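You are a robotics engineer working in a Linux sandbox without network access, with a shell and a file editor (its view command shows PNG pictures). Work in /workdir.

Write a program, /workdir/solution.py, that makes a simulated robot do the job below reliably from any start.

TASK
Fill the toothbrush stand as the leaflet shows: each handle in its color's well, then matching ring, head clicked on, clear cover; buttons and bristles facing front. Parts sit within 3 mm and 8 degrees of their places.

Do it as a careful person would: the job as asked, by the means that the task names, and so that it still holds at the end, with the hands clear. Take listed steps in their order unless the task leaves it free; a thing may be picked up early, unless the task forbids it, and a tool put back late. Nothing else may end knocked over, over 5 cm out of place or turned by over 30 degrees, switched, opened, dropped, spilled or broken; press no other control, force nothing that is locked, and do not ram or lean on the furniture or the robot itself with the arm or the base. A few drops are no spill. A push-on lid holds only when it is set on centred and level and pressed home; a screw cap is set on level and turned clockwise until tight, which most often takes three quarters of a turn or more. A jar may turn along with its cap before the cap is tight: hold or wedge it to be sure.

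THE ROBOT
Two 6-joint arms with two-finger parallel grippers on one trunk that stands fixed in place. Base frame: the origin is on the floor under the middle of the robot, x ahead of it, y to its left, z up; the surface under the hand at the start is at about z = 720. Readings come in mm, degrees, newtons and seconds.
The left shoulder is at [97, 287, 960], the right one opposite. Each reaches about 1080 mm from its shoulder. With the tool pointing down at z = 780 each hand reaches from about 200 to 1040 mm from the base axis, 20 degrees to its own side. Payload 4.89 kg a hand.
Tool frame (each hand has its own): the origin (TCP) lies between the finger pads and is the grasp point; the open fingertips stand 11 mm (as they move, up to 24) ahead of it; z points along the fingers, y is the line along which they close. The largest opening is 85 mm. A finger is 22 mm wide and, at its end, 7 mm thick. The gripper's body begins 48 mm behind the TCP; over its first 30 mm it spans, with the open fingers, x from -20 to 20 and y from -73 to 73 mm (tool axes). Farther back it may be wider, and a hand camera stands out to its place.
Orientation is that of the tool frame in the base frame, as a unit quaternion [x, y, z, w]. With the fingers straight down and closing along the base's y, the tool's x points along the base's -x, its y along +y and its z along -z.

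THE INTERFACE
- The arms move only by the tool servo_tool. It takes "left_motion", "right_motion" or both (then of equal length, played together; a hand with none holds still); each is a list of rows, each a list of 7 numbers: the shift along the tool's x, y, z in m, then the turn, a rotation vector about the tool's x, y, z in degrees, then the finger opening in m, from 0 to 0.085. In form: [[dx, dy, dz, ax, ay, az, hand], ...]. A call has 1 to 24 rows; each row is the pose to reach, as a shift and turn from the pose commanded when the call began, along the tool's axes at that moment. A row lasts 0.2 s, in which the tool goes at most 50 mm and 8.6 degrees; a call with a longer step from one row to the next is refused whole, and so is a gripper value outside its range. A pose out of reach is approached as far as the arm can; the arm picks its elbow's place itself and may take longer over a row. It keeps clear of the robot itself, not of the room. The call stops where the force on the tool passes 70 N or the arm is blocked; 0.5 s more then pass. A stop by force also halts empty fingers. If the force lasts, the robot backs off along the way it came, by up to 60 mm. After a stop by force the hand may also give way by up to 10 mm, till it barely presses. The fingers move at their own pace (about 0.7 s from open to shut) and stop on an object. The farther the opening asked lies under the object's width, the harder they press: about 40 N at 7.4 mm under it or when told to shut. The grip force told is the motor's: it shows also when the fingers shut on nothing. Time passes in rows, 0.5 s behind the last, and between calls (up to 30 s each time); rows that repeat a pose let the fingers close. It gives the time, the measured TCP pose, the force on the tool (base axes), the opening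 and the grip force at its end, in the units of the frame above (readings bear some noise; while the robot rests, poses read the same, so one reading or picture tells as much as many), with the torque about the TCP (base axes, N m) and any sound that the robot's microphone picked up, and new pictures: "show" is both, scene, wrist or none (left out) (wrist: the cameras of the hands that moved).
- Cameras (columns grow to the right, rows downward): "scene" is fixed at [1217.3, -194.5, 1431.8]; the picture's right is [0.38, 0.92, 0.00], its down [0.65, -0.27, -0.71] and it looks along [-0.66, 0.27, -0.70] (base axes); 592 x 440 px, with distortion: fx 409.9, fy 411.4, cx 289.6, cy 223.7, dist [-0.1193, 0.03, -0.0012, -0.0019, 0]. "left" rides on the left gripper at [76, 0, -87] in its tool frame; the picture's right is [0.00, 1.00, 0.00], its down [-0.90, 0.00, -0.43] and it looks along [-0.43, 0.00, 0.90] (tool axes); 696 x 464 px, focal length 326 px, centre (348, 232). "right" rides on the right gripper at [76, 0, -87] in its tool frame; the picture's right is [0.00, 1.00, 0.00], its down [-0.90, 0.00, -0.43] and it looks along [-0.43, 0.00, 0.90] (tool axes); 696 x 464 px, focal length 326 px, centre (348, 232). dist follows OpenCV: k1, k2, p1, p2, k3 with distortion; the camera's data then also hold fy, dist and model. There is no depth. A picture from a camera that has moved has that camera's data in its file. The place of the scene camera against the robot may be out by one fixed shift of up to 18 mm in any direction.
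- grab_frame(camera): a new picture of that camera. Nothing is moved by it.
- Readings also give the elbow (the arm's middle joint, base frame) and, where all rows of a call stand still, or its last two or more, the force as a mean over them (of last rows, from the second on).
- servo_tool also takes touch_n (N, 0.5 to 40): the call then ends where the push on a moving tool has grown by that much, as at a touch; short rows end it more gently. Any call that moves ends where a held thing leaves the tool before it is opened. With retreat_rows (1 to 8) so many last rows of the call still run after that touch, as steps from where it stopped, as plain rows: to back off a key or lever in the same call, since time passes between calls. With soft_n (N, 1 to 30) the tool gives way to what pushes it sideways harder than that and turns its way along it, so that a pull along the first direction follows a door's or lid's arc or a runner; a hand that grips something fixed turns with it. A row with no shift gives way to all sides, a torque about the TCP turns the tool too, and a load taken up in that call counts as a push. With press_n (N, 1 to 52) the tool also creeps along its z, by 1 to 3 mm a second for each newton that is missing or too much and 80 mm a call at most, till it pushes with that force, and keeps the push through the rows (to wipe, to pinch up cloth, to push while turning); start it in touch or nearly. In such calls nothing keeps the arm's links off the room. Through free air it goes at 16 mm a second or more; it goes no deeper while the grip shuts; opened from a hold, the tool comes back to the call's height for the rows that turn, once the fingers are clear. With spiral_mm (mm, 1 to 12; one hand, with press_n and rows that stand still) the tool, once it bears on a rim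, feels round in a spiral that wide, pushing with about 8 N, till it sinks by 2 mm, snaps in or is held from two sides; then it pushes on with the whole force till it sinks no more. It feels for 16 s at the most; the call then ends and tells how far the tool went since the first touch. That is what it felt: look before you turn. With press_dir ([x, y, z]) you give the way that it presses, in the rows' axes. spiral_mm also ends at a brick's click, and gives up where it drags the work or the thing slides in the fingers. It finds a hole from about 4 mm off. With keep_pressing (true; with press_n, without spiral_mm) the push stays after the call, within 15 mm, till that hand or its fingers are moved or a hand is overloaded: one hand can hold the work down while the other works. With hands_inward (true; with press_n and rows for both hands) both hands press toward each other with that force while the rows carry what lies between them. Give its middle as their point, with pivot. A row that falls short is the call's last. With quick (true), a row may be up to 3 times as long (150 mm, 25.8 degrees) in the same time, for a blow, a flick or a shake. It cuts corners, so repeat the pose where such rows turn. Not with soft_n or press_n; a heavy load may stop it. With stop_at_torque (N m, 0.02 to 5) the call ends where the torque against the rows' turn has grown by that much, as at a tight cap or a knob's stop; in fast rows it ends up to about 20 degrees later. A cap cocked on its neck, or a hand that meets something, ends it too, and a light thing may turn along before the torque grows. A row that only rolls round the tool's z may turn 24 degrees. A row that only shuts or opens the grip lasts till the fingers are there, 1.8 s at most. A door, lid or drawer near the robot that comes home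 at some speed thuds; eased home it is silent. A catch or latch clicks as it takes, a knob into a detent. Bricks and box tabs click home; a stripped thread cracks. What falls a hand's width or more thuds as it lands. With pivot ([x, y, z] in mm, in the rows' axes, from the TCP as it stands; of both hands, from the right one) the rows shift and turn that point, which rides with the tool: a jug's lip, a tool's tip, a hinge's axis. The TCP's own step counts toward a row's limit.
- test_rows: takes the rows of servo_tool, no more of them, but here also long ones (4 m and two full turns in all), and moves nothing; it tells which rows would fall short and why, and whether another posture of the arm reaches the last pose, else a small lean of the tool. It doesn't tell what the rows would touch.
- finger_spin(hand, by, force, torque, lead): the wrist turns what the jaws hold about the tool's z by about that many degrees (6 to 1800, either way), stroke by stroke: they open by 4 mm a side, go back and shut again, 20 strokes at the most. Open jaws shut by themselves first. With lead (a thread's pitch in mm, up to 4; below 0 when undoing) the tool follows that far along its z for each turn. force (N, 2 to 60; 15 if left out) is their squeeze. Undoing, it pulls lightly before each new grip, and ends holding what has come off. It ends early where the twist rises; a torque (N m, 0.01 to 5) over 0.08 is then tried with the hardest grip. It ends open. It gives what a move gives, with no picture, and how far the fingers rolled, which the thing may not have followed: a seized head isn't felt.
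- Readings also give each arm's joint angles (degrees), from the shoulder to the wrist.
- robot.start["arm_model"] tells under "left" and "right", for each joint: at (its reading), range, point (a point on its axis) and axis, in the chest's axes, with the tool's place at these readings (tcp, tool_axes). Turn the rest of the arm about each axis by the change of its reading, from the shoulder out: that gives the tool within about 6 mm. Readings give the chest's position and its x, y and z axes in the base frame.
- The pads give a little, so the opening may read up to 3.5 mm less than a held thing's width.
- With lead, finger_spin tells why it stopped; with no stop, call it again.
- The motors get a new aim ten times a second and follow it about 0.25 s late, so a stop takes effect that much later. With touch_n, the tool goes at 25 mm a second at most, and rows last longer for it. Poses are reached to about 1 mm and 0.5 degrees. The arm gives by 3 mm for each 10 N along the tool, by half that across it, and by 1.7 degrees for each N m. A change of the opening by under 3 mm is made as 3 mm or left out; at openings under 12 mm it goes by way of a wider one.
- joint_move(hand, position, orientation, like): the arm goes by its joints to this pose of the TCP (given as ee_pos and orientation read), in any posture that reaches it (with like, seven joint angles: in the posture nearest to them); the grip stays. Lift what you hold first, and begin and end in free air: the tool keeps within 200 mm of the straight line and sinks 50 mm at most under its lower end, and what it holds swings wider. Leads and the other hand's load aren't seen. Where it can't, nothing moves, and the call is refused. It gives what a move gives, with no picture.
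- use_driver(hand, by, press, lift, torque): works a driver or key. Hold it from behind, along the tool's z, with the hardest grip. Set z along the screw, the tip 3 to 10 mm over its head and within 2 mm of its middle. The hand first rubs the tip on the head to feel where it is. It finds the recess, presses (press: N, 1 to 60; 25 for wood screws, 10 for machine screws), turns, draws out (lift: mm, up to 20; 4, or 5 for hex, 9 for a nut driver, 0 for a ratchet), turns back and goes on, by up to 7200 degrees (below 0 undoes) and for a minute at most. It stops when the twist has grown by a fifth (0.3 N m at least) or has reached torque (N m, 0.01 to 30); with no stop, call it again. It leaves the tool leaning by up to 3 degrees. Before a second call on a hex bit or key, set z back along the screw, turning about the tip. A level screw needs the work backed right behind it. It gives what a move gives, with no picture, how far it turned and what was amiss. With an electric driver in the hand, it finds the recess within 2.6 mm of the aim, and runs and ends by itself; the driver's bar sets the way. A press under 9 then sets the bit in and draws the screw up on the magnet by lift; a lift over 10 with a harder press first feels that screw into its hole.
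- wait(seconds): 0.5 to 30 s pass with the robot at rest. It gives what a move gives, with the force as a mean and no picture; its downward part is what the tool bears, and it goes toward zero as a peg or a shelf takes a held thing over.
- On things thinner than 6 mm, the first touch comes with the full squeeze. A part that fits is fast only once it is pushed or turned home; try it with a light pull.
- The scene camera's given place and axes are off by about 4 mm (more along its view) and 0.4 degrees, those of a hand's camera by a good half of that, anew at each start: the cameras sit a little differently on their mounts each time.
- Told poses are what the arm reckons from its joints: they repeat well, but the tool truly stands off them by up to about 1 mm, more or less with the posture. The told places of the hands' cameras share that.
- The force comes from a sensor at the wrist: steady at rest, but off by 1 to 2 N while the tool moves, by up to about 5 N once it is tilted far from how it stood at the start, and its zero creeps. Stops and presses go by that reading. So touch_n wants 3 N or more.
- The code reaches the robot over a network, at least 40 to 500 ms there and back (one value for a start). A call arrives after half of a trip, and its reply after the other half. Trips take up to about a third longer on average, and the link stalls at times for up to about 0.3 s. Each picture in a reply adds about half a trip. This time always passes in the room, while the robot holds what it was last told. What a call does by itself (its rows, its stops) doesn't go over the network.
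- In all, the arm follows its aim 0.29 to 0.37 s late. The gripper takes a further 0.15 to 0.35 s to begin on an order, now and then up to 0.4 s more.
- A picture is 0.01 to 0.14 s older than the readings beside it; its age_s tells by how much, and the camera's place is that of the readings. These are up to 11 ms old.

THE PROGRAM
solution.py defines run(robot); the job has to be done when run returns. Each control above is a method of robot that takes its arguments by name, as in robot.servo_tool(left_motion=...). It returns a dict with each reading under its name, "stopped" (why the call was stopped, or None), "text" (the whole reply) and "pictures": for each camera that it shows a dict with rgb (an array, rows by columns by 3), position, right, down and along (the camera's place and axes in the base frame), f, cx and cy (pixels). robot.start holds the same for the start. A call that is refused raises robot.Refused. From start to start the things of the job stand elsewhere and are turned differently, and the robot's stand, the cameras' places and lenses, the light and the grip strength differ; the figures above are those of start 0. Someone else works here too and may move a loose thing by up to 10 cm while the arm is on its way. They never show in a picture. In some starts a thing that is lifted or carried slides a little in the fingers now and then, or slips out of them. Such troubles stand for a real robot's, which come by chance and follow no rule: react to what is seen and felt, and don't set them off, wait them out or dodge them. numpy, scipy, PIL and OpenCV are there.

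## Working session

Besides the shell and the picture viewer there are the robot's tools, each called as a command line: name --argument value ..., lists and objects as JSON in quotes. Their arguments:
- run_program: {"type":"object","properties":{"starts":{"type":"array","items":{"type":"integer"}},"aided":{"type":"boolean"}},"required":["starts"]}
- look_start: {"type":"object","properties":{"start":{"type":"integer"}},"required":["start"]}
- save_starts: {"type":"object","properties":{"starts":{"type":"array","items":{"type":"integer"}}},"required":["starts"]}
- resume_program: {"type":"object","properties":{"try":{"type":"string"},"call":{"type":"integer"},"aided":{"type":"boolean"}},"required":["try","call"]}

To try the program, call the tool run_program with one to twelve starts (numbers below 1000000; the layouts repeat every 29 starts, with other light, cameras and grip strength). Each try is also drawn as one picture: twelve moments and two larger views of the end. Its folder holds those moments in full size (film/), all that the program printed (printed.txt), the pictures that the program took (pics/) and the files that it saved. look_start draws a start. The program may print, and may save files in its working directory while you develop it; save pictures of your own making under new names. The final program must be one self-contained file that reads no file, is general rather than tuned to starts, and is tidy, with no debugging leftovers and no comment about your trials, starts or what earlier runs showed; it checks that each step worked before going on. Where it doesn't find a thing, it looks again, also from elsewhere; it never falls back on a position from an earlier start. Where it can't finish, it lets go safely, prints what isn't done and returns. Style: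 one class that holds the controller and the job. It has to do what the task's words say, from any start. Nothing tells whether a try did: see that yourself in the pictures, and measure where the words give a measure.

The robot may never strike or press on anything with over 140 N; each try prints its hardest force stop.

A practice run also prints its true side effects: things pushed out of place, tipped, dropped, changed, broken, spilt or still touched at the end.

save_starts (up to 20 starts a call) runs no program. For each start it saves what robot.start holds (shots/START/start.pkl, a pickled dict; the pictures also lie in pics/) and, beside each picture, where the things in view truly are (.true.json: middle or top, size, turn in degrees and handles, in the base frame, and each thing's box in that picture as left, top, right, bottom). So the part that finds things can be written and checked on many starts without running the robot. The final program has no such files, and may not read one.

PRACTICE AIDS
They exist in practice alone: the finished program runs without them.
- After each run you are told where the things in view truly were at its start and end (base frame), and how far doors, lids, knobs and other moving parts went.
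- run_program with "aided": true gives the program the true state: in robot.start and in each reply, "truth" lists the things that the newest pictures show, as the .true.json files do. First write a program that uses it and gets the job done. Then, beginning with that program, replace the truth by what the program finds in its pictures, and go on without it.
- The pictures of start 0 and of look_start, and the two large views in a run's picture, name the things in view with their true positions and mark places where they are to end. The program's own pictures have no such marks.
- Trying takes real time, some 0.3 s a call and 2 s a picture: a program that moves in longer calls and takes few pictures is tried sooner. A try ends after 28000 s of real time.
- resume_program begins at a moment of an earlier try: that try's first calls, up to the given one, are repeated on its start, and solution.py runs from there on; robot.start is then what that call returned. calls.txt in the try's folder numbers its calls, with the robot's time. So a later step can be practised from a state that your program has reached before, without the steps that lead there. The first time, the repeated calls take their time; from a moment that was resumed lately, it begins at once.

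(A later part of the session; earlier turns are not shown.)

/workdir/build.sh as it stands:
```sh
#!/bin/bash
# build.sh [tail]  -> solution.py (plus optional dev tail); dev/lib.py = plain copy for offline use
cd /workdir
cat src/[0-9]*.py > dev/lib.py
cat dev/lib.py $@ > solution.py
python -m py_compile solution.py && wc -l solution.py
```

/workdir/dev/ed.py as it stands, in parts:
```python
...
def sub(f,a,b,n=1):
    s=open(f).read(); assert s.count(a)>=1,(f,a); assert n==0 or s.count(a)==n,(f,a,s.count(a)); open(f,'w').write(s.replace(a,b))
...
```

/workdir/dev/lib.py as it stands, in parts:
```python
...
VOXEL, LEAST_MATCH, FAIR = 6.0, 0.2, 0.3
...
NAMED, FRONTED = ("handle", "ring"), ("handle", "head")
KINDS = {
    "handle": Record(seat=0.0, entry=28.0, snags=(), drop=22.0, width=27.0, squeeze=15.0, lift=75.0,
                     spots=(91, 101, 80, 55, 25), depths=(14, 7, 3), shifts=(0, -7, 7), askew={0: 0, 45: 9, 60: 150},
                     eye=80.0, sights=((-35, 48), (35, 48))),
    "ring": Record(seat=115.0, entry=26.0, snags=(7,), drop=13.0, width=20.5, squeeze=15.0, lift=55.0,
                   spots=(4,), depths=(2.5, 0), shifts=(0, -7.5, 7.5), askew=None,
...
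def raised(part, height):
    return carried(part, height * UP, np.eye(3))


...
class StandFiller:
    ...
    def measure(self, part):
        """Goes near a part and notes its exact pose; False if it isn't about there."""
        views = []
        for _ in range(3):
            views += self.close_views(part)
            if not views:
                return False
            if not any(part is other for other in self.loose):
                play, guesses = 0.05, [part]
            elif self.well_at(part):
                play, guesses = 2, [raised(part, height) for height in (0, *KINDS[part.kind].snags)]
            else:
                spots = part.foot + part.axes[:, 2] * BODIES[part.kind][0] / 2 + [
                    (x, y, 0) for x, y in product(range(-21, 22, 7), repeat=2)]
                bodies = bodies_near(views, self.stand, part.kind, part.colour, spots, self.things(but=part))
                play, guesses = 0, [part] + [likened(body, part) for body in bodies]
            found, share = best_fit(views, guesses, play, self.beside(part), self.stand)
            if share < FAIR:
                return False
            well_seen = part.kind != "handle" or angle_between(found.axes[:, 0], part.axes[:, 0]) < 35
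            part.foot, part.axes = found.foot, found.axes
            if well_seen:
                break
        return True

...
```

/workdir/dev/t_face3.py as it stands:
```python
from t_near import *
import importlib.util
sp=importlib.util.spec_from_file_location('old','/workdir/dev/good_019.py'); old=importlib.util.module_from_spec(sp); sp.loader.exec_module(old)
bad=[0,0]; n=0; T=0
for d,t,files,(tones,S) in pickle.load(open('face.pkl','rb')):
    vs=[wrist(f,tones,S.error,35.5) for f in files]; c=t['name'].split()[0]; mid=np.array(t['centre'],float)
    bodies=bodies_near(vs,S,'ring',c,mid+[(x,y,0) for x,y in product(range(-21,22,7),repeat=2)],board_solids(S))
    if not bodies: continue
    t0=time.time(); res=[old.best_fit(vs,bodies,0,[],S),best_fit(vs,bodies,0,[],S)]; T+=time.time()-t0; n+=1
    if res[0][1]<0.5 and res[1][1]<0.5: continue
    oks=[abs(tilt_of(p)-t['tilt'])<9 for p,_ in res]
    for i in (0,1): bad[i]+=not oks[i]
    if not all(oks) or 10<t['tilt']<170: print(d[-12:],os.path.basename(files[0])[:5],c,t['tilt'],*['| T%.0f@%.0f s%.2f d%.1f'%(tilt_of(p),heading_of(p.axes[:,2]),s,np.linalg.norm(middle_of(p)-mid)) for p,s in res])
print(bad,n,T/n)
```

```bash
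cd /workdir && cat src/35_fit.py
```

```text
# ---------------------------------------------------------------- measuring a part

def end_for_end(part):
    return carried(Record(kind=part.kind, colour=part.colour, foot=BODIES[part.kind][0] * UP,
                          axes=turn((180, 0, 0))), part.foot, part.axes)


def turned(part, angle):
    return Record(**{**vars(part), "axes": part.axes @ turn(angle * UP)})


def raised(part, height):
    return carried(part, height * UP, np.eye(3))


def likened(body, part):
    """The body with its ends and its front as the part has them."""
    body = body if body.axes[:, 2] @ part.axes[:, 2] > -0.5 else end_for_end(body)
    return turned(body, heading_of(part.axes[:, 0] @ body.axes))


def panel_seen(views, handle):
    """How well the handle's white panel and collar lie where this pose has them."""
    marks = np.array([(angle, z, weight) for z in range(47, 100, 6)
                      for angle, weight in ((-42, 1.5), (-18, -1), (0, -1), (18, -1), (42, 1.5))]
                     + [(0, z, 1) for z in range(14, 35, 4)], float)
    outward = level(marks[:, 0]) @ handle.axes.T
    points, score = handle.foot + 13.5 * outward + marks[:, 1:2] * handle.axes[:, 2], 0.0
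    for view in views:
        pixels = project(view, points)
        shown = sample(view.free, pixels) * ramp(dot(unit(view.position - points), outward), 0.15, 0.4)
        score += (marks[:, 2] * shown) @ (sample(mask_of(view, handle.colour), pixels) - 0.6)
        score += 15 * sample(mask_of(view, "head"), project(view, handle.foot + 119 * handle.axes[:, 2]))
    return score


def faced(views, handles):
    """The one of these poses, turned about its axis, that best shows the handle's panel; if the
    views don't show it, the least turned one that faces away from them."""
    def facing(handle):
        middle = handle.foot + 70 * handle.axes[:, 2]
        return max(0.45, *(unit(view.position - middle) @ handle.axes[:, 0] for view in views))

    angles = sorted(range(-180, 180, 6), key=abs)
    handle, angle = max(product(handles, angles), key=lambda pose: panel_seen(views, turned(*pose)))
    if panel_seen(views, turned(handle, angle)) > panel_seen(views, turned(handle, angle + 180)) + 6:
        return turned(handle, angle)
    return min((turned(handle, angle) for angle in angles), key=facing)


def band_seen(views, cover):
    """How plainly the white band round a cover's open end shows at this pose's foot."""
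    outward = level(np.arange(0, 360, 10.0)) @ cover.axes.T
    points = cover.foot + 13.25 * outward[:, None] + np.arange(-11, 14.1, 0.5)[:, None] * cover.axes[:, 2]
    ridges = []
    for view in views:
        pixels = project(view, points)
        shown = (dot(unit(view.position - points[:, 22]), outward) > 0.25) & (sample(view.free, pixels).min(1) > 0.99)
        white = sample(view.whiteness, pixels)[shown]
        ridges += list((white[:, 11:-11] / (np.maximum(white[:, :-22], white[:, 22:]) + 0.1)).max(1))
    return np.median(ridges) if ridges else 1.0


def face_radius(view, ring, height):
    """The radius midway between the edges of the ring's face at this height, and how sure it is."""
    around, radii = level(np.arange(0, 360, 10.0)), np.arange(3.5, 12.0, 0.15)
    terms = np.column_stack([np.tile(around[:, :2], (2, 1)), np.repeat(np.eye(2), len(around), axis=0)])
    (ring, _), middle, between = fit_part([view], ring, (2, 0.05, 0.05, 0)), height * UP, radii[1:] - 0.075
    for _ in range(3):
        pixels = project(view, ring.foot + (middle + radii[:, None] * around[:, None]) @ ring.axes.T)
        colours = sample(view.rgb, pixels)
        unlike = np.linalg.norm(colours - np.median(colours[:, abs(radii - 7.8) < 0.5], axis=(0, 1)), axis=-1)
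        leaving = np.maximum(np.diff(unlike) * np.sign(between - 7.8), 0)
        steps = leaving ** 2 * np.exp(-np.minimum(unlike[:, 1:], unlike[:, :-1]) / 20)
        weights = np.vstack([steps * (between < 7.8), steps * (between > 7.8)]) + 1e-9
        edges = weights @ between / weights.sum(1)
        trust = free = np.tile(sample(view.free, pixels).min(1), 2) + 1e-6
        for _ in range(4):
            circles = np.linalg.lstsq(terms * trust[:, None], edges * trust, rcond=None)[0]
            trust = free / (1 + ((terms @ circles - edges) / 0.3) ** 2)
        middle = middle + (*circles[:2], 0)
    return circles[2:].mean(), trust.mean()


def ring_reversed(views, ring):
    """Above zero if the ring's faces, of which its foot is the wider, show that it lies the other way."""
    score = 0.0
    for view in views:
        facing = unit(view.position - ring.foot) @ ring.axes[:, 2]
        if abs(facing) > 0.35:
            radius, trust = face_radius(view, ring, 8.0 * (facing > 0))
            score += facing * trust ** 2 * np.clip(radius - MEAN_FACE, -0.5, 0.5)
    return score


def face_even(views, ring):
    """From 0 to 1, how much the views have one even colour where the ring's near face would be."""
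    circles, shares = np.multiply.outer((7.0, 8.4), level(np.arange(0, 360, 10.0))).reshape(-1, 3), []
    for view in views:
        height = 8.0 * ((view.position - ring.foot) @ ring.axes[:, 2] > 0)
        colours = sample(view.rgb, project(view, ring.foot + (circles + height * UP) @ ring.axes.T)) + 1
        usual = np.median(colours, axis=0)
        shares.append(ramp(np.linalg.norm(colours - usual, axis=1) / np.linalg.norm(usual), 0.12, 0.04).mean())
    return np.mean(shares)


def ring_shown(views, ring):
    """From 0 to 1, how well the most slanting view shows a ring at this height round its shaft:
    the near side of its top has its colour, and its bore has not."""
    view = max(views, key=lambda view: angle_between(view.position - ring.foot, UP))
    near = heading_of(view.position - ring.foot)
    top, bore = (sample(mask_of(view, ring.colour), project(view, ring.foot + 8 * UP + points))
                 for points in (8.5 * level(near + np.arange(-20, 21, 10)), 3.5 * level(np.arange(0, 360, 30))))
    return max(top.mean() - np.percentile(bore, 30), 0)


def shade(view, part, image, value=1):
    """Paints the part's silhouette into the image and gives the rims of its convex pieces."""
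    around = level(np.arange(5, 360, 10.0))
    pieces = [np.vstack([r * around + (x, 0, z) for z, r, x in profile])
              for profile in PROFILES[part.kind]]
    for back, front, half, low, high in BRUSH if part.kind == "head" else ():
        oval = half * around[:, [2, 0, 1]] + np.where(around[:, 1:2] > 0, high - half, low + half) * UP
        pieces.append(np.vstack([oval + (back, 0, 0), oval + (front, 0, 0)]))
    rims = []
    for piece in pieces:
        pixels = project(view, part.foot + piece @ part.axes.T)
        order = cv2.convexHull(np.float32(pixels), clockwise=True, returnPoints=False)[:, 0]
        cv2.fillConvexPoly(image, np.int32(8 * pixels[order]), value, shift=3)
        rims.append((piece[np.r_[order, order[0]]], pixels[np.r_[order, order[0]]]))
    return rims


def outline_edges(view, part, hidden, solids, reach):
    """Where the view has the part's outline, and the sides of a handle's white panel."""
    own, local, tangents = np.zeros_like(view.free), [], []
    for corners, pixels in shade(view, part, own):
        run = np.r_[0, np.cumsum(np.linalg.norm(np.diff(pixels, axis=0), axis=1))]
        at = np.interp(np.linspace(0, run[-1], min(int(run[-1] / 2.5), 250) + 1, endpoint=False),
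                       run, np.arange(len(run)))
        legs = np.minimum(at.astype(int), len(run) - 2)
        along = np.diff(corners, axis=0)[legs]
        outside = (pixels[legs] + (at - legs)[:, None] * np.diff(pixels, axis=0)[legs]
                   + 2.5 * unit(np.diff(pixels, axis=0)[legs])[:, ::-1] * (-1, 1))
        bare = sample(own, outside) < 0.5
        local.append((corners[legs] + (at - legs)[:, None] * along)[bare])
        tangents.append(unit(along)[bare])
    for side in (-1, 1) if part.kind == "handle" else ():
        outward = level(side * PANEL_EDGE)
        points = 13.5 * outward + np.arange(48, 96, 1.5)[:, None] * UP
        facing = unit(view.position - part.foot - points @ part.axes.T) @ part.axes @ outward
        local.append(points[facing > 0.25])
        tangents.append(np.tile(-side * UP, (len(local[-1]), 1)))
    local, tangents = np.vstack(local), np.vstack(tangents)
    points = part.foot + local @ part.axes.T
    shown = ((least_gap(points[:, None], np.zeros(1), solids, 0) > -3)
             & (sample(hidden, project(view, points)) < 0.1))
    look = part.colour or {"head": "brush", "cover": "cover"}[part.kind]
    return edges_near(view, look, part.foot, part.axes, local[shown], tangents[shown], reach)


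def fit_part(views, part, slack, others=(), stand=None):
    """The part moved onto its outline in the views, and the share of the outline that is met.

    The slack: how far it may be off sideways, in height, in its lean and in its turn. With the
    stand given, a fallen part is set on what lies under it.
    """
    middle, solids = BODIES[part.kind][0] / 2 * UP, board_solids(stand) if stand else []
    hidden = [np.zeros_like(view.free) for view in views]
    for (view, image), other in product(zip(views, hidden), others):
        if other.foot @ view.axes[:, 2] > view.position @ view.axes[:, 2]:
            shade(view, other, image)

    def pose_at(values):
        axes = part.axes @ turn(values[3:])
        return part.foot + part.axes @ middle + values[:3] - axes @ middle, axes

    def posed(foot, axes):
        return Record(kind=part.kind, colour=part.colour, foot=foot, axes=axes)

    def edges_at(foot, axes, reach):
        return [outline_edges(view, posed(foot, axes), image, solids, reach)
                for view, image in zip(views, hidden)]

    sideways, upward, lean, spin = slack
    slack = np.array([sideways, sideways, upward, lean, lean, spin * (part.kind in FRONTED)])
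    values, met, share = fit_edges(pose_at, edges_at, slack, (9, 5, 3, 2))
    foot, axes = pose_at(values)
    if stand and 10 < angle_between(axes[:, 2], UP) < 170:
        gap = height_over(stand, part.kind, foot + axes @ middle, axes[:, 2])
        foot = foot - gap * (abs(gap) < 5) * UP
    return posed(foot, axes), share * (met > 12)


def measured(views, rough, play, others, stand):
    """The exact pose of a part that lies about so, with its ends and its front told apart, and
    the share of its outline that is met.

    For a part at its well, play tells how far it may be off in height; for a loose one it is zero.
    """
    def fitted(start):
        return fit_part(views, start, slack, others, stand)

    if play and rough.kind == "ring":
        return rough, ring_shown(views, rough)
    upright = tilt_of(rough) < 10 or tilt_of(rough) > 170
    slack = (1.5, play, 0.7, 15) if play else (3, 0.2, 0.05, 15) if upright else (3, 3, 8, 15)
    ends = [end for end in (rough, end_for_end(rough)) if tilt_of(end) < 115]
    if rough.kind == "head":
        rough, _ = max((fitted(turned(end, angle)) for end in ends for angle in range(0, 360, 60)),
                       key=lambda fit: fit[1])
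    elif rough.kind == "handle":
        rough = faced(views, ends)
    part, share = fitted(rough)
    if not play and (part.kind == "ring" and ring_reversed(views, part) > 0.02 or part.kind == "cover"
                     and band_seen(views, end_for_end(part)) > band_seen(views, part) + 0.04 + 0.1 * upright):
        return fitted(end_for_end(part))
    if part.kind == "head" and not (play or upright):
        share *= 0.4 + 0.6 * bristles_seen(views, part.foot + part.axes @ (3, 0, 60))
    return part, share


def leant(ring):
    """The ring leant about its middle toward each side, as against an edge."""
    middle = ring.foot + 4 * ring.axes[:, 2]
    return [Record(kind=ring.kind, colour=ring.colour, foot=middle - 4 * axis, axes=frame_of(axis))
            for axis in unit(level(np.arange(0, 360, 45.0)) + 0.8 * UP)]


def best_fit(views, guesses, play, others, stand):
    """The best of the poses measured from these guesses, with its share; an upright one is favoured.

    A loose ring lies flat or leans steeply. Its outline is much the same whichever way it leans, so
    its face has to tell.
    """
    def merit(fit):
        part, share = fit
        rise = abs(part.axes[2, 2])
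        if not loose_ring:
            return share + 0.05 * (rise > 0.9999)
        return (share + 0.25 if rise > 0.9999 else share * (rise < 0.966)) * (1 + face_even(views, part))

    loose_ring = guesses[0].kind == "ring" and not play
    more = [ring for guess in guesses if loose_ring and 10 < tilt_of(guess) < 170 for ring in leant(guess)]
    return max((measured(views, guess, play, others, stand) for guess in guesses + more), key=merit)


def held_fit(view, part, lean):
    """The pose of a part in the fingers, where it may have slid down and leant by about so much,
    with its share."""
    firm = fit_part([view], part, (0.4, 0.6, 0.3, 0.1))
    slid = max((fit_part([view], raised(part, -drop), (0.6, 2, lean, 3)) for drop in range(0, 31, 5)),
               key=lambda fit: fit[1])
    return slid if slid[1] > firm[1] + 0.08 else firm
```

```bash
cd /workdir/dev && cat ed.py && cat t_empty.py && grep -n "FAIR" ../src/*.py
```

```text
H,GEO,V,P,F,G,C=['/workdir/src/'+n for n in '00_head.py 10_geom.py 20_views.py 30_parts.py 35_fit.py 40_grips.py 50_class.py'.split()]
T='/workdir/dev/tail_log.py'; M='/workdir/dev/mock.py'
def sub(f,a,b,n=1):
    s=open(f).read(); assert s.count(a)>=1,(f,a); assert n==0 or s.count(a)==n,(f,a,s.count(a)); open(f,'w').write(s.replace(a,b))
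def between(f,a,b,new):
    s=open(f).read(); i=s.index(a); j=s.index(b,i); open(f,'w').write(s[:i]+new+s[j:])
from t_near import *
res={k:[] for k in ('handle','ring','head','cover')}; full={k:[] for k in res}
for d in sorted(glob.glob('/workdir/runs/019_*')+glob.glob('/workdir/runs/02[1-3]_*'))[int(sys.argv[1])::2]:
    fs,cal=cal_of(d); cams=[json.load(open(f.replace('.png','.json'))) for f in fs]
    def pairs(z,c):
        hit=[]
        for i,(f,cam) in enumerate(zip(fs,cams)):
            S=cal['left' if 'left' in f else 'right'][1]; t=S.origin+S.axes@(WELL_X[c],0,z-766)
            A=np.column_stack([cam[k] for k in ('right','down','along')]); l=(t-cam['position'])@A
            if 100<l[2]<330 and np.hypot(l[0],l[1]-l[2]*np.tan(np.radians(-11.45)))<5: hit.append(i)
        return [i for i in hit if i+1 in hit]
    def share(i,kind,c):
        h='left' if 'left' in fs[i] else 'right'; tones,S=cal[h]; vs=[wrist(f,tones,S.error,20) for f in fs[i:i+2]]
        p=Record(kind=kind,colour=c if kind in NAMED else None,foot=S.origin+S.axes@(WELL_X[c],0,WELL_FLOOR+KINDS[kind].seat),axes=S.axes@turn(-90*UP))
        return round(float(best_fit(vs,[raised(p,z) for z in (0,*KINDS[kind].snags)],2,[],S)[1]),2),d[-3:],c
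    for k,c in enumerate(COLOURS):
        H,R,B,C=(pairs(z,c) for z in (818,857,911,896))
        if H:
            res['ring'].append(share(H[0],'ring',c)); full['handle'].append(share(H[0],'handle',c))
            if k<3: res['handle'].append(share(H[0],'handle',COLOURS[k+1]))
        if R: res['head'].append(share(R[-1],'head',c)); full['ring'].append(share(R[-1],'ring',c))
        if B: res['cover'].append(share(B[0],'cover',c)); full['head'].append(share(B[0],'head',c))
        if C: full['cover'].append(share(C[-1],'cover',c))
for k in res: print(k,len(res[k]),'empty',sorted(res[k])[-4:],'| full',sorted(full[k])[:3])
../src/00_head.py:43:VOXEL, LEAST_MATCH, FAIR = 6.0, 0.2, 0.3
../src/30_parts.py:163:            part = part if share > FAIR else bodies[0]
../src/50_class.py:350:            if share < FAIR:
../src/50_class.py:442:        if share < FAIR and not self.well_at(part) or np.linalg.norm(seen.foot - part.foot) > 3:
../src/50_class.py:481:            if share > FAIR:
../src/50_class.py:490:            stack[0] = handle if share > FAIR else stack[0]
```

```bash
cd /workdir/dev && python - <<'E'
from ed import *
sub(H,"VOXEL, LEAST_MATCH, FAIR = 6.0, 0.2, 0.3","VOXEL, LEAST_MATCH, FAIR, GOOD = 6.0, 0.2, 0.3, 0.45")
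sub(C,'''        """Goes near a part and notes its exact pose; False if it isn't about there."""
        views = []
''','''        """Goes near a part and notes its exact pose; False if it isn't about there.

        What stands in a well shares some outline with a head or cover on it, so more of these must show.
        """
        views, needed = [], FAIR
''')
sub(C,'''                play, guesses = 2, [raised(part, height) for height in (0, *KINDS[part.kind].snags)]
''','''                play, guesses = 2, [raised(part, height) for height in (0, *KINDS[part.kind].snags)]
                needed = FAIR if part.kind in NAMED else GOOD
''')
sub(C,'''            if share < FAIR:
                return False
            well_seen''','''            if share < needed:
                return False
            well_seen''')
E
cd .. && ./build.sh && python dev/t_face3.py 2>&1 | tail -5; cat mk.sh
```

```text
1724 solution.py
Traceback (most recent call last):
  File "/workdir/dev/t_face3.py", line 5, in <module>
    for d,t,files,(tones,S) in pickle.load(open('face.pkl','rb')):
                                           ~~~~^^^^^^^^^^^^^^^^^
FileNotFoundError: [Errno 2] No such file or directory: 'face.pkl'
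#!/bin/bash
# mk.sh "3" "10 flip" ... : mock runs, two at a time
cd /workdir/dev; export OMP_NUM_THREADS=1 OPENBLAS_NUM_THREADS=1
printf '%s\n' "$@" | xargs -P2 -I{} sh -c 'timeout 500 python mock.py {} 2>&1 | tail -n 14 | cut -c1-200'
```

```bash
cd /workdir/dev && timeout 550 python t_face3.py 2>&1 | tail -8
```

```text
019_start151 329_l green 55 | T56@-88 s0.98 d0.3 | T55@-86 s0.98 d0.4
019_start151 414_l green 55 | T32@-44 s0.93 d2.3 | T56@-86 s0.99 d0.3
019_start151 421_r green 55 | T52@-81 s0.92 d1.0 | T53@-84 s0.92 d0.9
019_start164 323_l yellow 53 | T48@-85 s0.97 d1.2 | T48@-85 s0.97 d1.2
019_start164 356_l green 47 | T46@-85 s0.99 d0.9 | T46@-85 s0.99 d0.9
019_start164 363_r green 47 | T40@-86 s0.81 d0.8 | T46@-86 s0.81 d0.7
023_start925 303_l yellow 49 | T46@-91 s0.96 d0.6 | T46@-91 s0.96 d0.6
[2, 0] 150 0.19836562474568684
```

```bash
cd /workdir && timeout 570 ./mk.sh 6 "0 slip=2,6" "26 slip=5,6" "21 slip=9,10"
```

```text
== layout 6 {}
== 6 OK calls 498 shots 134 takes 19 t 839 real 59
== layout 26 {'slip': '5,6'}
  [174] slip 5
  [174] ring lies at [ 524. -109.  736.] heading 0 front up 0.0
  [209] slip 6
  [209] ring lies at [542. -77. 736.] heading 0 front up 0.0
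== 26 OK calls 596 shots 163 takes 22 t 1029 real 94
== layout 21 {'slip': '9,10'}
  [190] HAND HITS handle [587.  63. 738.] -1
== 21 OK calls 532 shots 140 takes 19 t 913 real 67
== layout 0 {'slip': '2,6'}
  [96] slip 2
  [96] handle lies at [254.  58. 734.] heading 52 front up -0.3
  [201] slip 6
  [201] handle lies at [282. 120. 734.] heading 115 front up -0.9
== 0 OK calls 705 shots 191 takes 22 t 1328 real 230
```

run_program --starts '[1160,1163,1164,1165]'

```text
start 1160: the program ran to its end; ended at 1599 s after 707 calls; force stops 0; side effects: none; picture: runs/027_start1160/film.png
truly, at the start (base frame, mm): pink sonic handle middle [880.0, 118.0, 803.0], turned -30.0 degrees; pink name ring middle [418.0, -52.0, 736.0], turned -86.0 degrees; brush cover middle [435.0, 213.0, 763.0], turned 174.0 degrees; blue sonic handle middle [480.0, 118.0, 803.0], turned 40.0 degrees; blue name ring middle [836.0, -139.0, 724.0], turned 175.0 degrees; brush cover middle [359.0, 198.0, 763.0], turned 30.0 degrees; yellow sonic handle middle [955.0, 118.0, 803.0], turned 60.0 degrees; yellow name ring middle [342.0, 115.0, 724.0], turned -77.0 degrees; brush cover middle [838.0, 169.0, 775.0], turned 101.0 degrees; green sonic handle middle [405.0, 118.0, 803.0], turned -55.0 degrees; green name ring middle [815.0, -37.0, 736.0], turned 0.0 degrees; brush cover middle [982.0, -15.0, 775.0], turned 59.0 degrees; sonic brush head middle [590.0, 13.0, 768.0], turned 25.0 degrees; sonic brush head middle [650.0, 13.0, 768.0], turned -40.0 degrees; sonic brush head middle [710.0, 12.0, 768.0], turned 10.0 degrees; sonic brush head middle [770.0, 13.0, 768.0], turned 55.0 degrees
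truly, at the end (base frame, mm): pink sonic handle middle [587.0, 112.0, 809.0], turned 0.0 degrees; brush cover middle [588.0, 114.0, 896.0], turned 159.0 degrees; blue sonic handle middle [649.0, 113.0, 809.0], turned 0.0 degrees; brush cover middle [774.0, 112.0, 896.0], turned -1.0 degrees; yellow sonic handle middle [711.0, 112.0, 809.0], turned -2.0 degrees; brush cover middle [649.0, 113.0, 896.0], turned 100.0 degrees; green sonic handle middle [773.0, 113.0, 809.0], turned -1.0 degrees; brush cover middle [711.0, 112.0, 896.0], turned 44.0 degrees

start 1163: the program ran to its end; ended at 1776 s after 779 calls; force stops 0; side effects: none; picture: runs/027_start1163/film.png
truly, at the start (base frame, mm): pink sonic handle middle [880.0, -32.0, 803.0], turned -30.0 degrees; pink name ring middle [548.0, -251.0, 724.0], turned 79.0 degrees; brush cover middle [446.0, -160.0, 775.0], turned 20.0 degrees; blue sonic handle middle [480.0, -32.0, 803.0], turned 40.0 degrees; blue name ring middle [875.0, -218.0, 736.0], turned -26.0 degrees; brush cover middle [374.0, -181.0, 775.0], turned 150.0 degrees; yellow sonic handle middle [955.0, -32.0, 803.0], turned 60.0 degrees; yellow name ring middle [483.0, -263.0, 724.0], turned -148.0 degrees; brush cover middle [955.0, -174.0, 775.0], turned 29.0 degrees; green sonic handle middle [405.0, -32.0, 803.0], turned -55.0 degrees; green name ring middle [815.0, -187.0, 736.0], turned 0.0 degrees; brush cover middle [803.0, 29.0, 775.0], turned -98.0 degrees; sonic brush head middle [590.0, -137.0, 768.0], turned 25.0 degrees; sonic brush head middle [650.0, -137.0, 768.0], turned -40.0 degrees; sonic brush head middle [710.0, -138.0, 768.0], turned 10.0 degrees; sonic brush head middle [770.0, -137.0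, 768.0], turned 55.0 degrees
truly, at the end (base frame, mm): pink sonic handle middle [587.0, -37.0, 809.0], turned 0.0 degrees; pink name ring middle [621.0, -19.0, 770.0], turned -147.0 degrees; brush cover middle [774.0, -37.0, 896.0], turned 18.0 degrees; blue sonic handle middle [649.0, -37.0, 809.0], turned 0.0 degrees; blue name ring middle [649.0, -36.0, 857.0], turned -11.0 degrees; brush cover middle [374.0, -181.0, 775.0], turned 150.0 degrees; yellow sonic handle middle [711.0, -37.0, 809.0], turned -1.0 degrees; yellow name ring middle [711.0, -37.0, 857.0], turned 15.0 degrees; brush cover middle [711.0, -37.0, 896.0], turned 44.0 degrees; green sonic handle middle [773.0, -37.0, 809.0], turned -1.0 degrees; green name ring middle [774.0, -37.0, 857.0], turned 15.0 degrees; brush cover middle [649.0, -36.0, 896.0], turned -98.0 degrees; sonic brush head middle [590.0, -137.0, 768.0], turned 25.0 degrees; sonic brush head middle [649.0, -37.0, 897.0], turned 0.0 degrees; sonic brush head middle [711.0, -37.0, 897.0], turned 0.0 degrees; sonic brush head middle [773.0, -38.0, 897.0], turned -1.0 degrees
Not done: the ring at the pink well.
Not done: the head at the pink well.
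Not done: the cover at the pink well.

start 1164: the program ran to its end; ended at 1147 s after 607 calls; force stops 0; side effects: none; picture: runs/027_start1164/film.png
truly, at the start (base frame, mm): pink sonic handle middle [880.0, -32.0, 803.0], turned -30.0 degrees; pink name ring middle [508.0, -231.0, 736.0], turned -58.0 degrees; brush cover middle [512.0, 75.0, 743.0], turned -12.0 degrees; blue sonic handle middle [480.0, -32.0, 803.0], turned 40.0 degrees; blue name ring middle [874.0, -216.0, 736.0], turned -40.0 degrees; brush cover middle [409.0, -147.0, 775.0], turned -34.0 degrees; yellow sonic handle middle [955.0, -32.0, 803.0], turned 60.0 degrees; yellow name ring middle [605.0, -219.0, 736.0], turned -120.0 degrees; brush cover middle [850.0, -117.0, 775.0], turned 0.0 degrees; green sonic handle middle [405.0, -32.0, 803.0], turned -55.0 degrees; green name ring middle [815.0, -187.0, 736.0], turned 0.0 degrees; brush cover middle [957.0, -191.0, 775.0], turned 20.0 degrees; sonic brush head middle [590.0, -137.0, 768.0], turned 25.0 degrees; sonic brush head middle [650.0, -137.0, 768.0], turned -40.0 degrees; sonic brush head middle [710.0, -137.0, 768.0], turned 10.0 degrees; sonic brush head middle [770.0, -137.0, 768.0], turned 55.0 degrees
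truly, at the end (base frame, mm): pink sonic handle middle [587.0, -37.0, 809.0], turned 0.0 degrees; pink name ring middle [586.0, -37.0, 857.0], turned -28.0 degrees; brush cover middle [586.0, -37.0, 896.0], turned -101.0 degrees; blue sonic handle middle [649.0, -37.0, 809.0], turned 0.0 degrees; blue name ring middle [648.0, -36.0, 857.0], turned -25.0 degrees; brush cover middle [773.0, -36.0, 896.0], turned -35.0 degrees; yellow sonic handle middle [711.0, -37.0, 809.0], turned -1.0 degrees; yellow name ring middle [711.0, -37.0, 857.0], turned -103.0 degrees; brush cover middle [648.0, -36.0, 896.0], turned 0.0 degrees; green sonic handle middle [773.0, -37.0, 809.0], turned -1.0 degrees; green name ring middle [773.0, -36.0, 857.0], turned 80.0 degrees; brush cover middle [711.0, -37.0, 896.0], turned 34.0 degrees; sonic brush head middle [587.0, -37.0, 897.0], turned 0.0 degrees; sonic brush head middle [649.0, -37.0, 897.0], turned 0.0 degrees; sonic brush head middle [711.0, -37.0, 897.0], turned -1.0 degrees; sonic brush head middle [773.0, -37.0, 897.0], turned 0.0 degrees

start 1165: the program ran to its end; ended at 1331 s after 717 calls; force stops 0; side effects: none; picture: runs/027_start1165/film.png
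truly, at the start (base frame, mm): pink sonic handle middle [880.0, 68.0, 803.0], turned -30.0 degrees; pink name ring middle [553.0, -160.0, 724.0], turned -34.0 degrees; brush cover middle [437.0, -59.0, 775.0], turned 102.0 degrees; blue sonic handle middle [480.0, 68.0, 803.0], turned 40.0 degrees; blue name ring middle [803.0, -202.0, 724.0], turned -8.0 degrees; brush cover middle [528.0, 165.0, 763.0], turned 149.0 degrees; yellow sonic handle middle [955.0, 68.0, 803.0], turned 60.0 degrees; yellow name ring middle [391.0, -143.0, 730.0], turned 180.0 degrees; brush cover middle [912.0, 132.0, 775.0], turned 139.0 degrees; green sonic handle middle [405.0, 68.0, 803.0], turned -55.0 degrees; green name ring middle [815.0, -87.0, 736.0], turned 0.0 degrees; brush cover middle [764.0, 176.0, 745.0], turned 11.0 degrees; sonic brush head middle [590.0, -37.0, 768.0], turned 25.0 degrees; sonic brush head middle [650.0, -37.0, 768.0], turned -40.0 degrees; sonic brush head middle [710.0, -38.0, 768.0], turned 10.0 degrees; sonic brush head middle [770.0, -37.0, 768.0], turned 55.0 degrees
truly, at the end (base frame, mm): pink sonic handle middle [587.0, 62.0, 809.0], turned 1.0 degrees; brush cover middle [772.0, 62.0, 896.0], turned 131.0 degrees; blue sonic handle middle [649.0, 63.0, 809.0], turned 1.0 degrees; brush cover middle [588.0, 63.0, 896.0], turned 135.0 degrees; yellow sonic handle middle [711.0, 63.0, 809.0], turned 0.0 degrees; brush cover middle [710.0, 64.0, 896.0], turned 139.0 degrees; green sonic handle middle [773.0, 62.0, 809.0], turned -2.0 degrees; brush cover middle [648.0, 62.0, 896.0], turned 86.0 degrees
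```

```bash
cd /workdir && ls runs/027_start1163 | head; cat runs/027_start1163/printed.txt; cd dev; python surveys.py 027; cat surveys.py before.py
```

```text
calls.txt
film
film.png
pics
printed.txt
solution.py
Not done: the ring at the pink well.
Not done: the head at the pink well.
Not done: the cover at the pink well.
027_start1160 152 [(0, 4), (73, 7), (248, 7)]
027_start1163 196 [(0, 4), (70, 7), (281, 7), (307, 7), (332, 7), (356, 7), (537, 7), (562, 7), (586, 7), (609, 7)]
027_start1164 128 [(0, 4), (68, 7)]
027_start1165 147 [(0, 4), (68, 7)]
from data import *
for a in sys.argv[1:]:
    for d in sorted(glob.glob(f'/workdir/runs/{a}*'),key=start_of):
        fs=sorted(glob.glob(d+'/pics/*.json'),key=lambda f:int(os.path.basename(f).split('_')[0]))
        rows=[(int(os.path.basename(f).split('_')[0]),json.load(open(f))) for f in fs if 'scene' not in f and 'true' not in f]
        hi=[n for n,c in rows if c['position'][2]>1120]
        idx={n:i for i,(n,c) in enumerate(rows)}
        groups=[]
        for n in hi:
            if groups and idx[n]-idx[groups[-1][-1]]<=2: groups[-1].append(n)
            else: groups.append([n])
        print(os.path.basename(d),len(rows),[(g[0],len(g)) for g in groups if len(g)>=4])
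from data import *
rows=[]
for a in sys.argv[1:]:
    name,n0=a.split(':'); n0=int(n0); d=glob.glob(f'/workdir/runs/{name}')[0]
    fs=sorted(survey_files(d),key=lambda f:int(os.path.basename(f).split('_')[0])); num=[int(os.path.basename(f).split('_')[0]) for f in fs]
    i=num.index(n0); ims=[]
    for j in range(i-4,i+1):
        im=cv2.resize(cv2.imread(fs[j]),(348,232),interpolation=cv2.INTER_AREA); cv2.putText(im,f'{name[4:]} {num[j]}',(3,14),0,.5,(0,255,255),1); ims.append(im)
    rows.append(np.hstack(ims))
cv2.imwrite('/workdir/pics/m.png',np.vstack(rows))
```

View /workdir/runs/027_start1163/film.png

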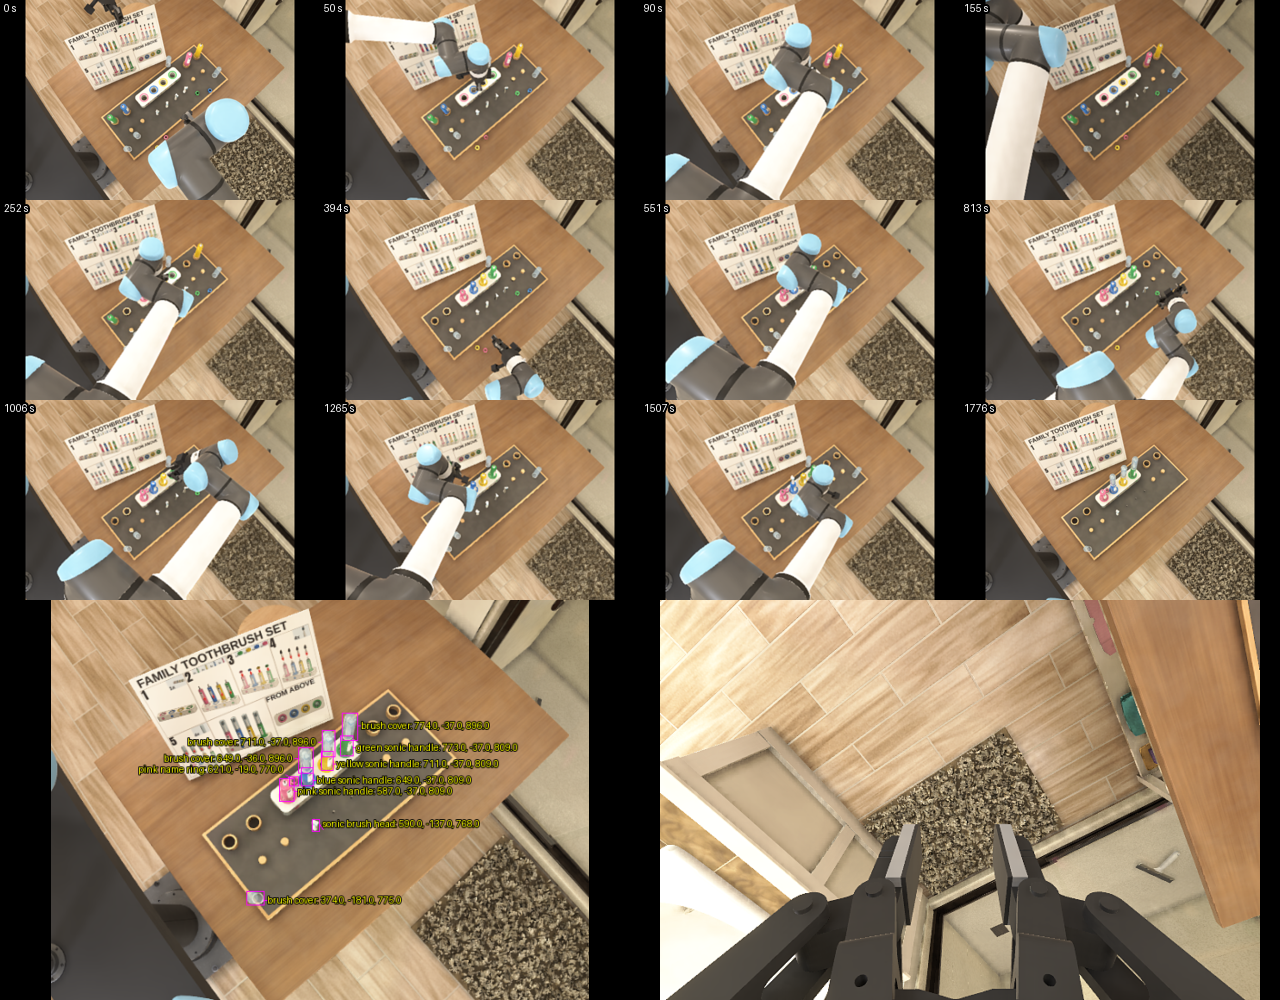

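```bash
cd /workdir/dev && ls ../runs/027_start1163/pics/*.png | xargs -n1 basename | sed 's/.png//' | sort -n | awk -F_ '$1>200 && $1<420' | tr '\n' ' '; echo; sed -n 205,290p ../runs/027_start1163/calls.txt | cut -c1-150; python before.py 027_start1163:281 027_start1163:307 027_start1163:332
```

```text
211_right 213_right 216_right 218_right 221_right 223_right 225_right 229_right 239_right 248_right 276_right 278_right 281_right 283_right 285_right 290_right 292_right 295_right 298_right 301_right 303_right 307_right 309_right 311_right 313_right 317_right 320_right 324_right 326_right 328_right 332_right 336_right 338_right 341_right 343_right 345_right 348_right 350_right 352_right 356_right 358_right 360_right 362_right 366_right 368_right 370_right 373_right 375_right 377_right 381_right 384_right 396_right 406_right 409_right 411_right 414_right 417_right 419_right 
205 421.4 s servo_tool
206 422.6 s servo_tool
207 423.7 s servo_tool
208 425.3 s servo_tool
209 425.4 s grab_frame
210 427.2 s servo_tool
211 428.4 s servo_tool
212 429.5 s servo_tool
213 430.6 s servo_tool
214 431.8 s servo_tool
215 433.1 s servo_tool
216 434.2 s servo_tool
217 435.8 s servo_tool
218 436.9 s servo_tool
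219 438.5 s servo_tool
220 439.6 s servo_tool
221 441.2 s servo_tool
222 442.4 s servo_tool
223 443.9 s servo_tool
224 445.1 s servo_tool
225 446.7 s servo_tool
226 447.8 s servo_tool
227 449.4 s servo_tool
228 450.7 s servo_tool
229 452.3 s servo_tool
230 453.4 s servo_tool
231 456.0 s servo_tool
232 457.6 s servo_tool
233 459.1 s servo_tool
234 462.1 s servo_tool
235 462.2 s grab_frame
236 465.7 s servo_tool
237 465.8 s grab_frame
238 467.8 s servo_tool
239 471.2 s servo_tool
240 471.3 s grab_frame
241 475.6 s servo_tool
242 475.8 s grab_frame
243 478.6 s servo_tool
244 478.7 s grab_frame
245 483.0 s servo_tool
246 487.1 s servo_tool
247 489.7 s servo_tool
248 489.8 s grab_frame
249 493.5 s servo_tool
250 493.6 s grab_frame
251 497.8 s servo_tool
252 499.8 s servo_tool
253 499.9 s grab_frame
254 504.4 s servo_tool
255 505.7 s servo_tool
256 505.9 s grab_frame
257 519.7 s servo_tool
258 519.8 s grab_frame
259 523.4 s servo_tool
260 523.6 s grab_frame
261 551.5 s servo_tool
262 555.8 s servo_tool
263 555.9 s grab_frame
264 560.2 s servo_tool
265 560.3 s grab_frame
266 563.8 s servo_tool
267 563.9 s grab_frame
268 568.8 s servo_tool
269 568.9 s grab_frame
270 573.2 s servo_tool
271 577.3 s servo_tool
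272 579.8 s servo_tool
273 580.0 s grab_frame
274 583.2 s servo_tool
275 583.4 s grab_frame
276 587.8 s servo_tool
277 592.0 s servo_tool
278 594.3 s servo_tool
279 594.4 s grab_frame
280 608.1 s servo_tool
281 608.2 s grab_frame
282 610.9 s servo_tool
283 611.0 s grab_frame
284 638.3 s servo_tool
285 641.4 s servo_tool
286 641.6 s grab_frame
287 645.8 s servo_tool
288 650.0 s servo_tool
289 652.5 s servo_tool
290 652.7 s grab_frame
```

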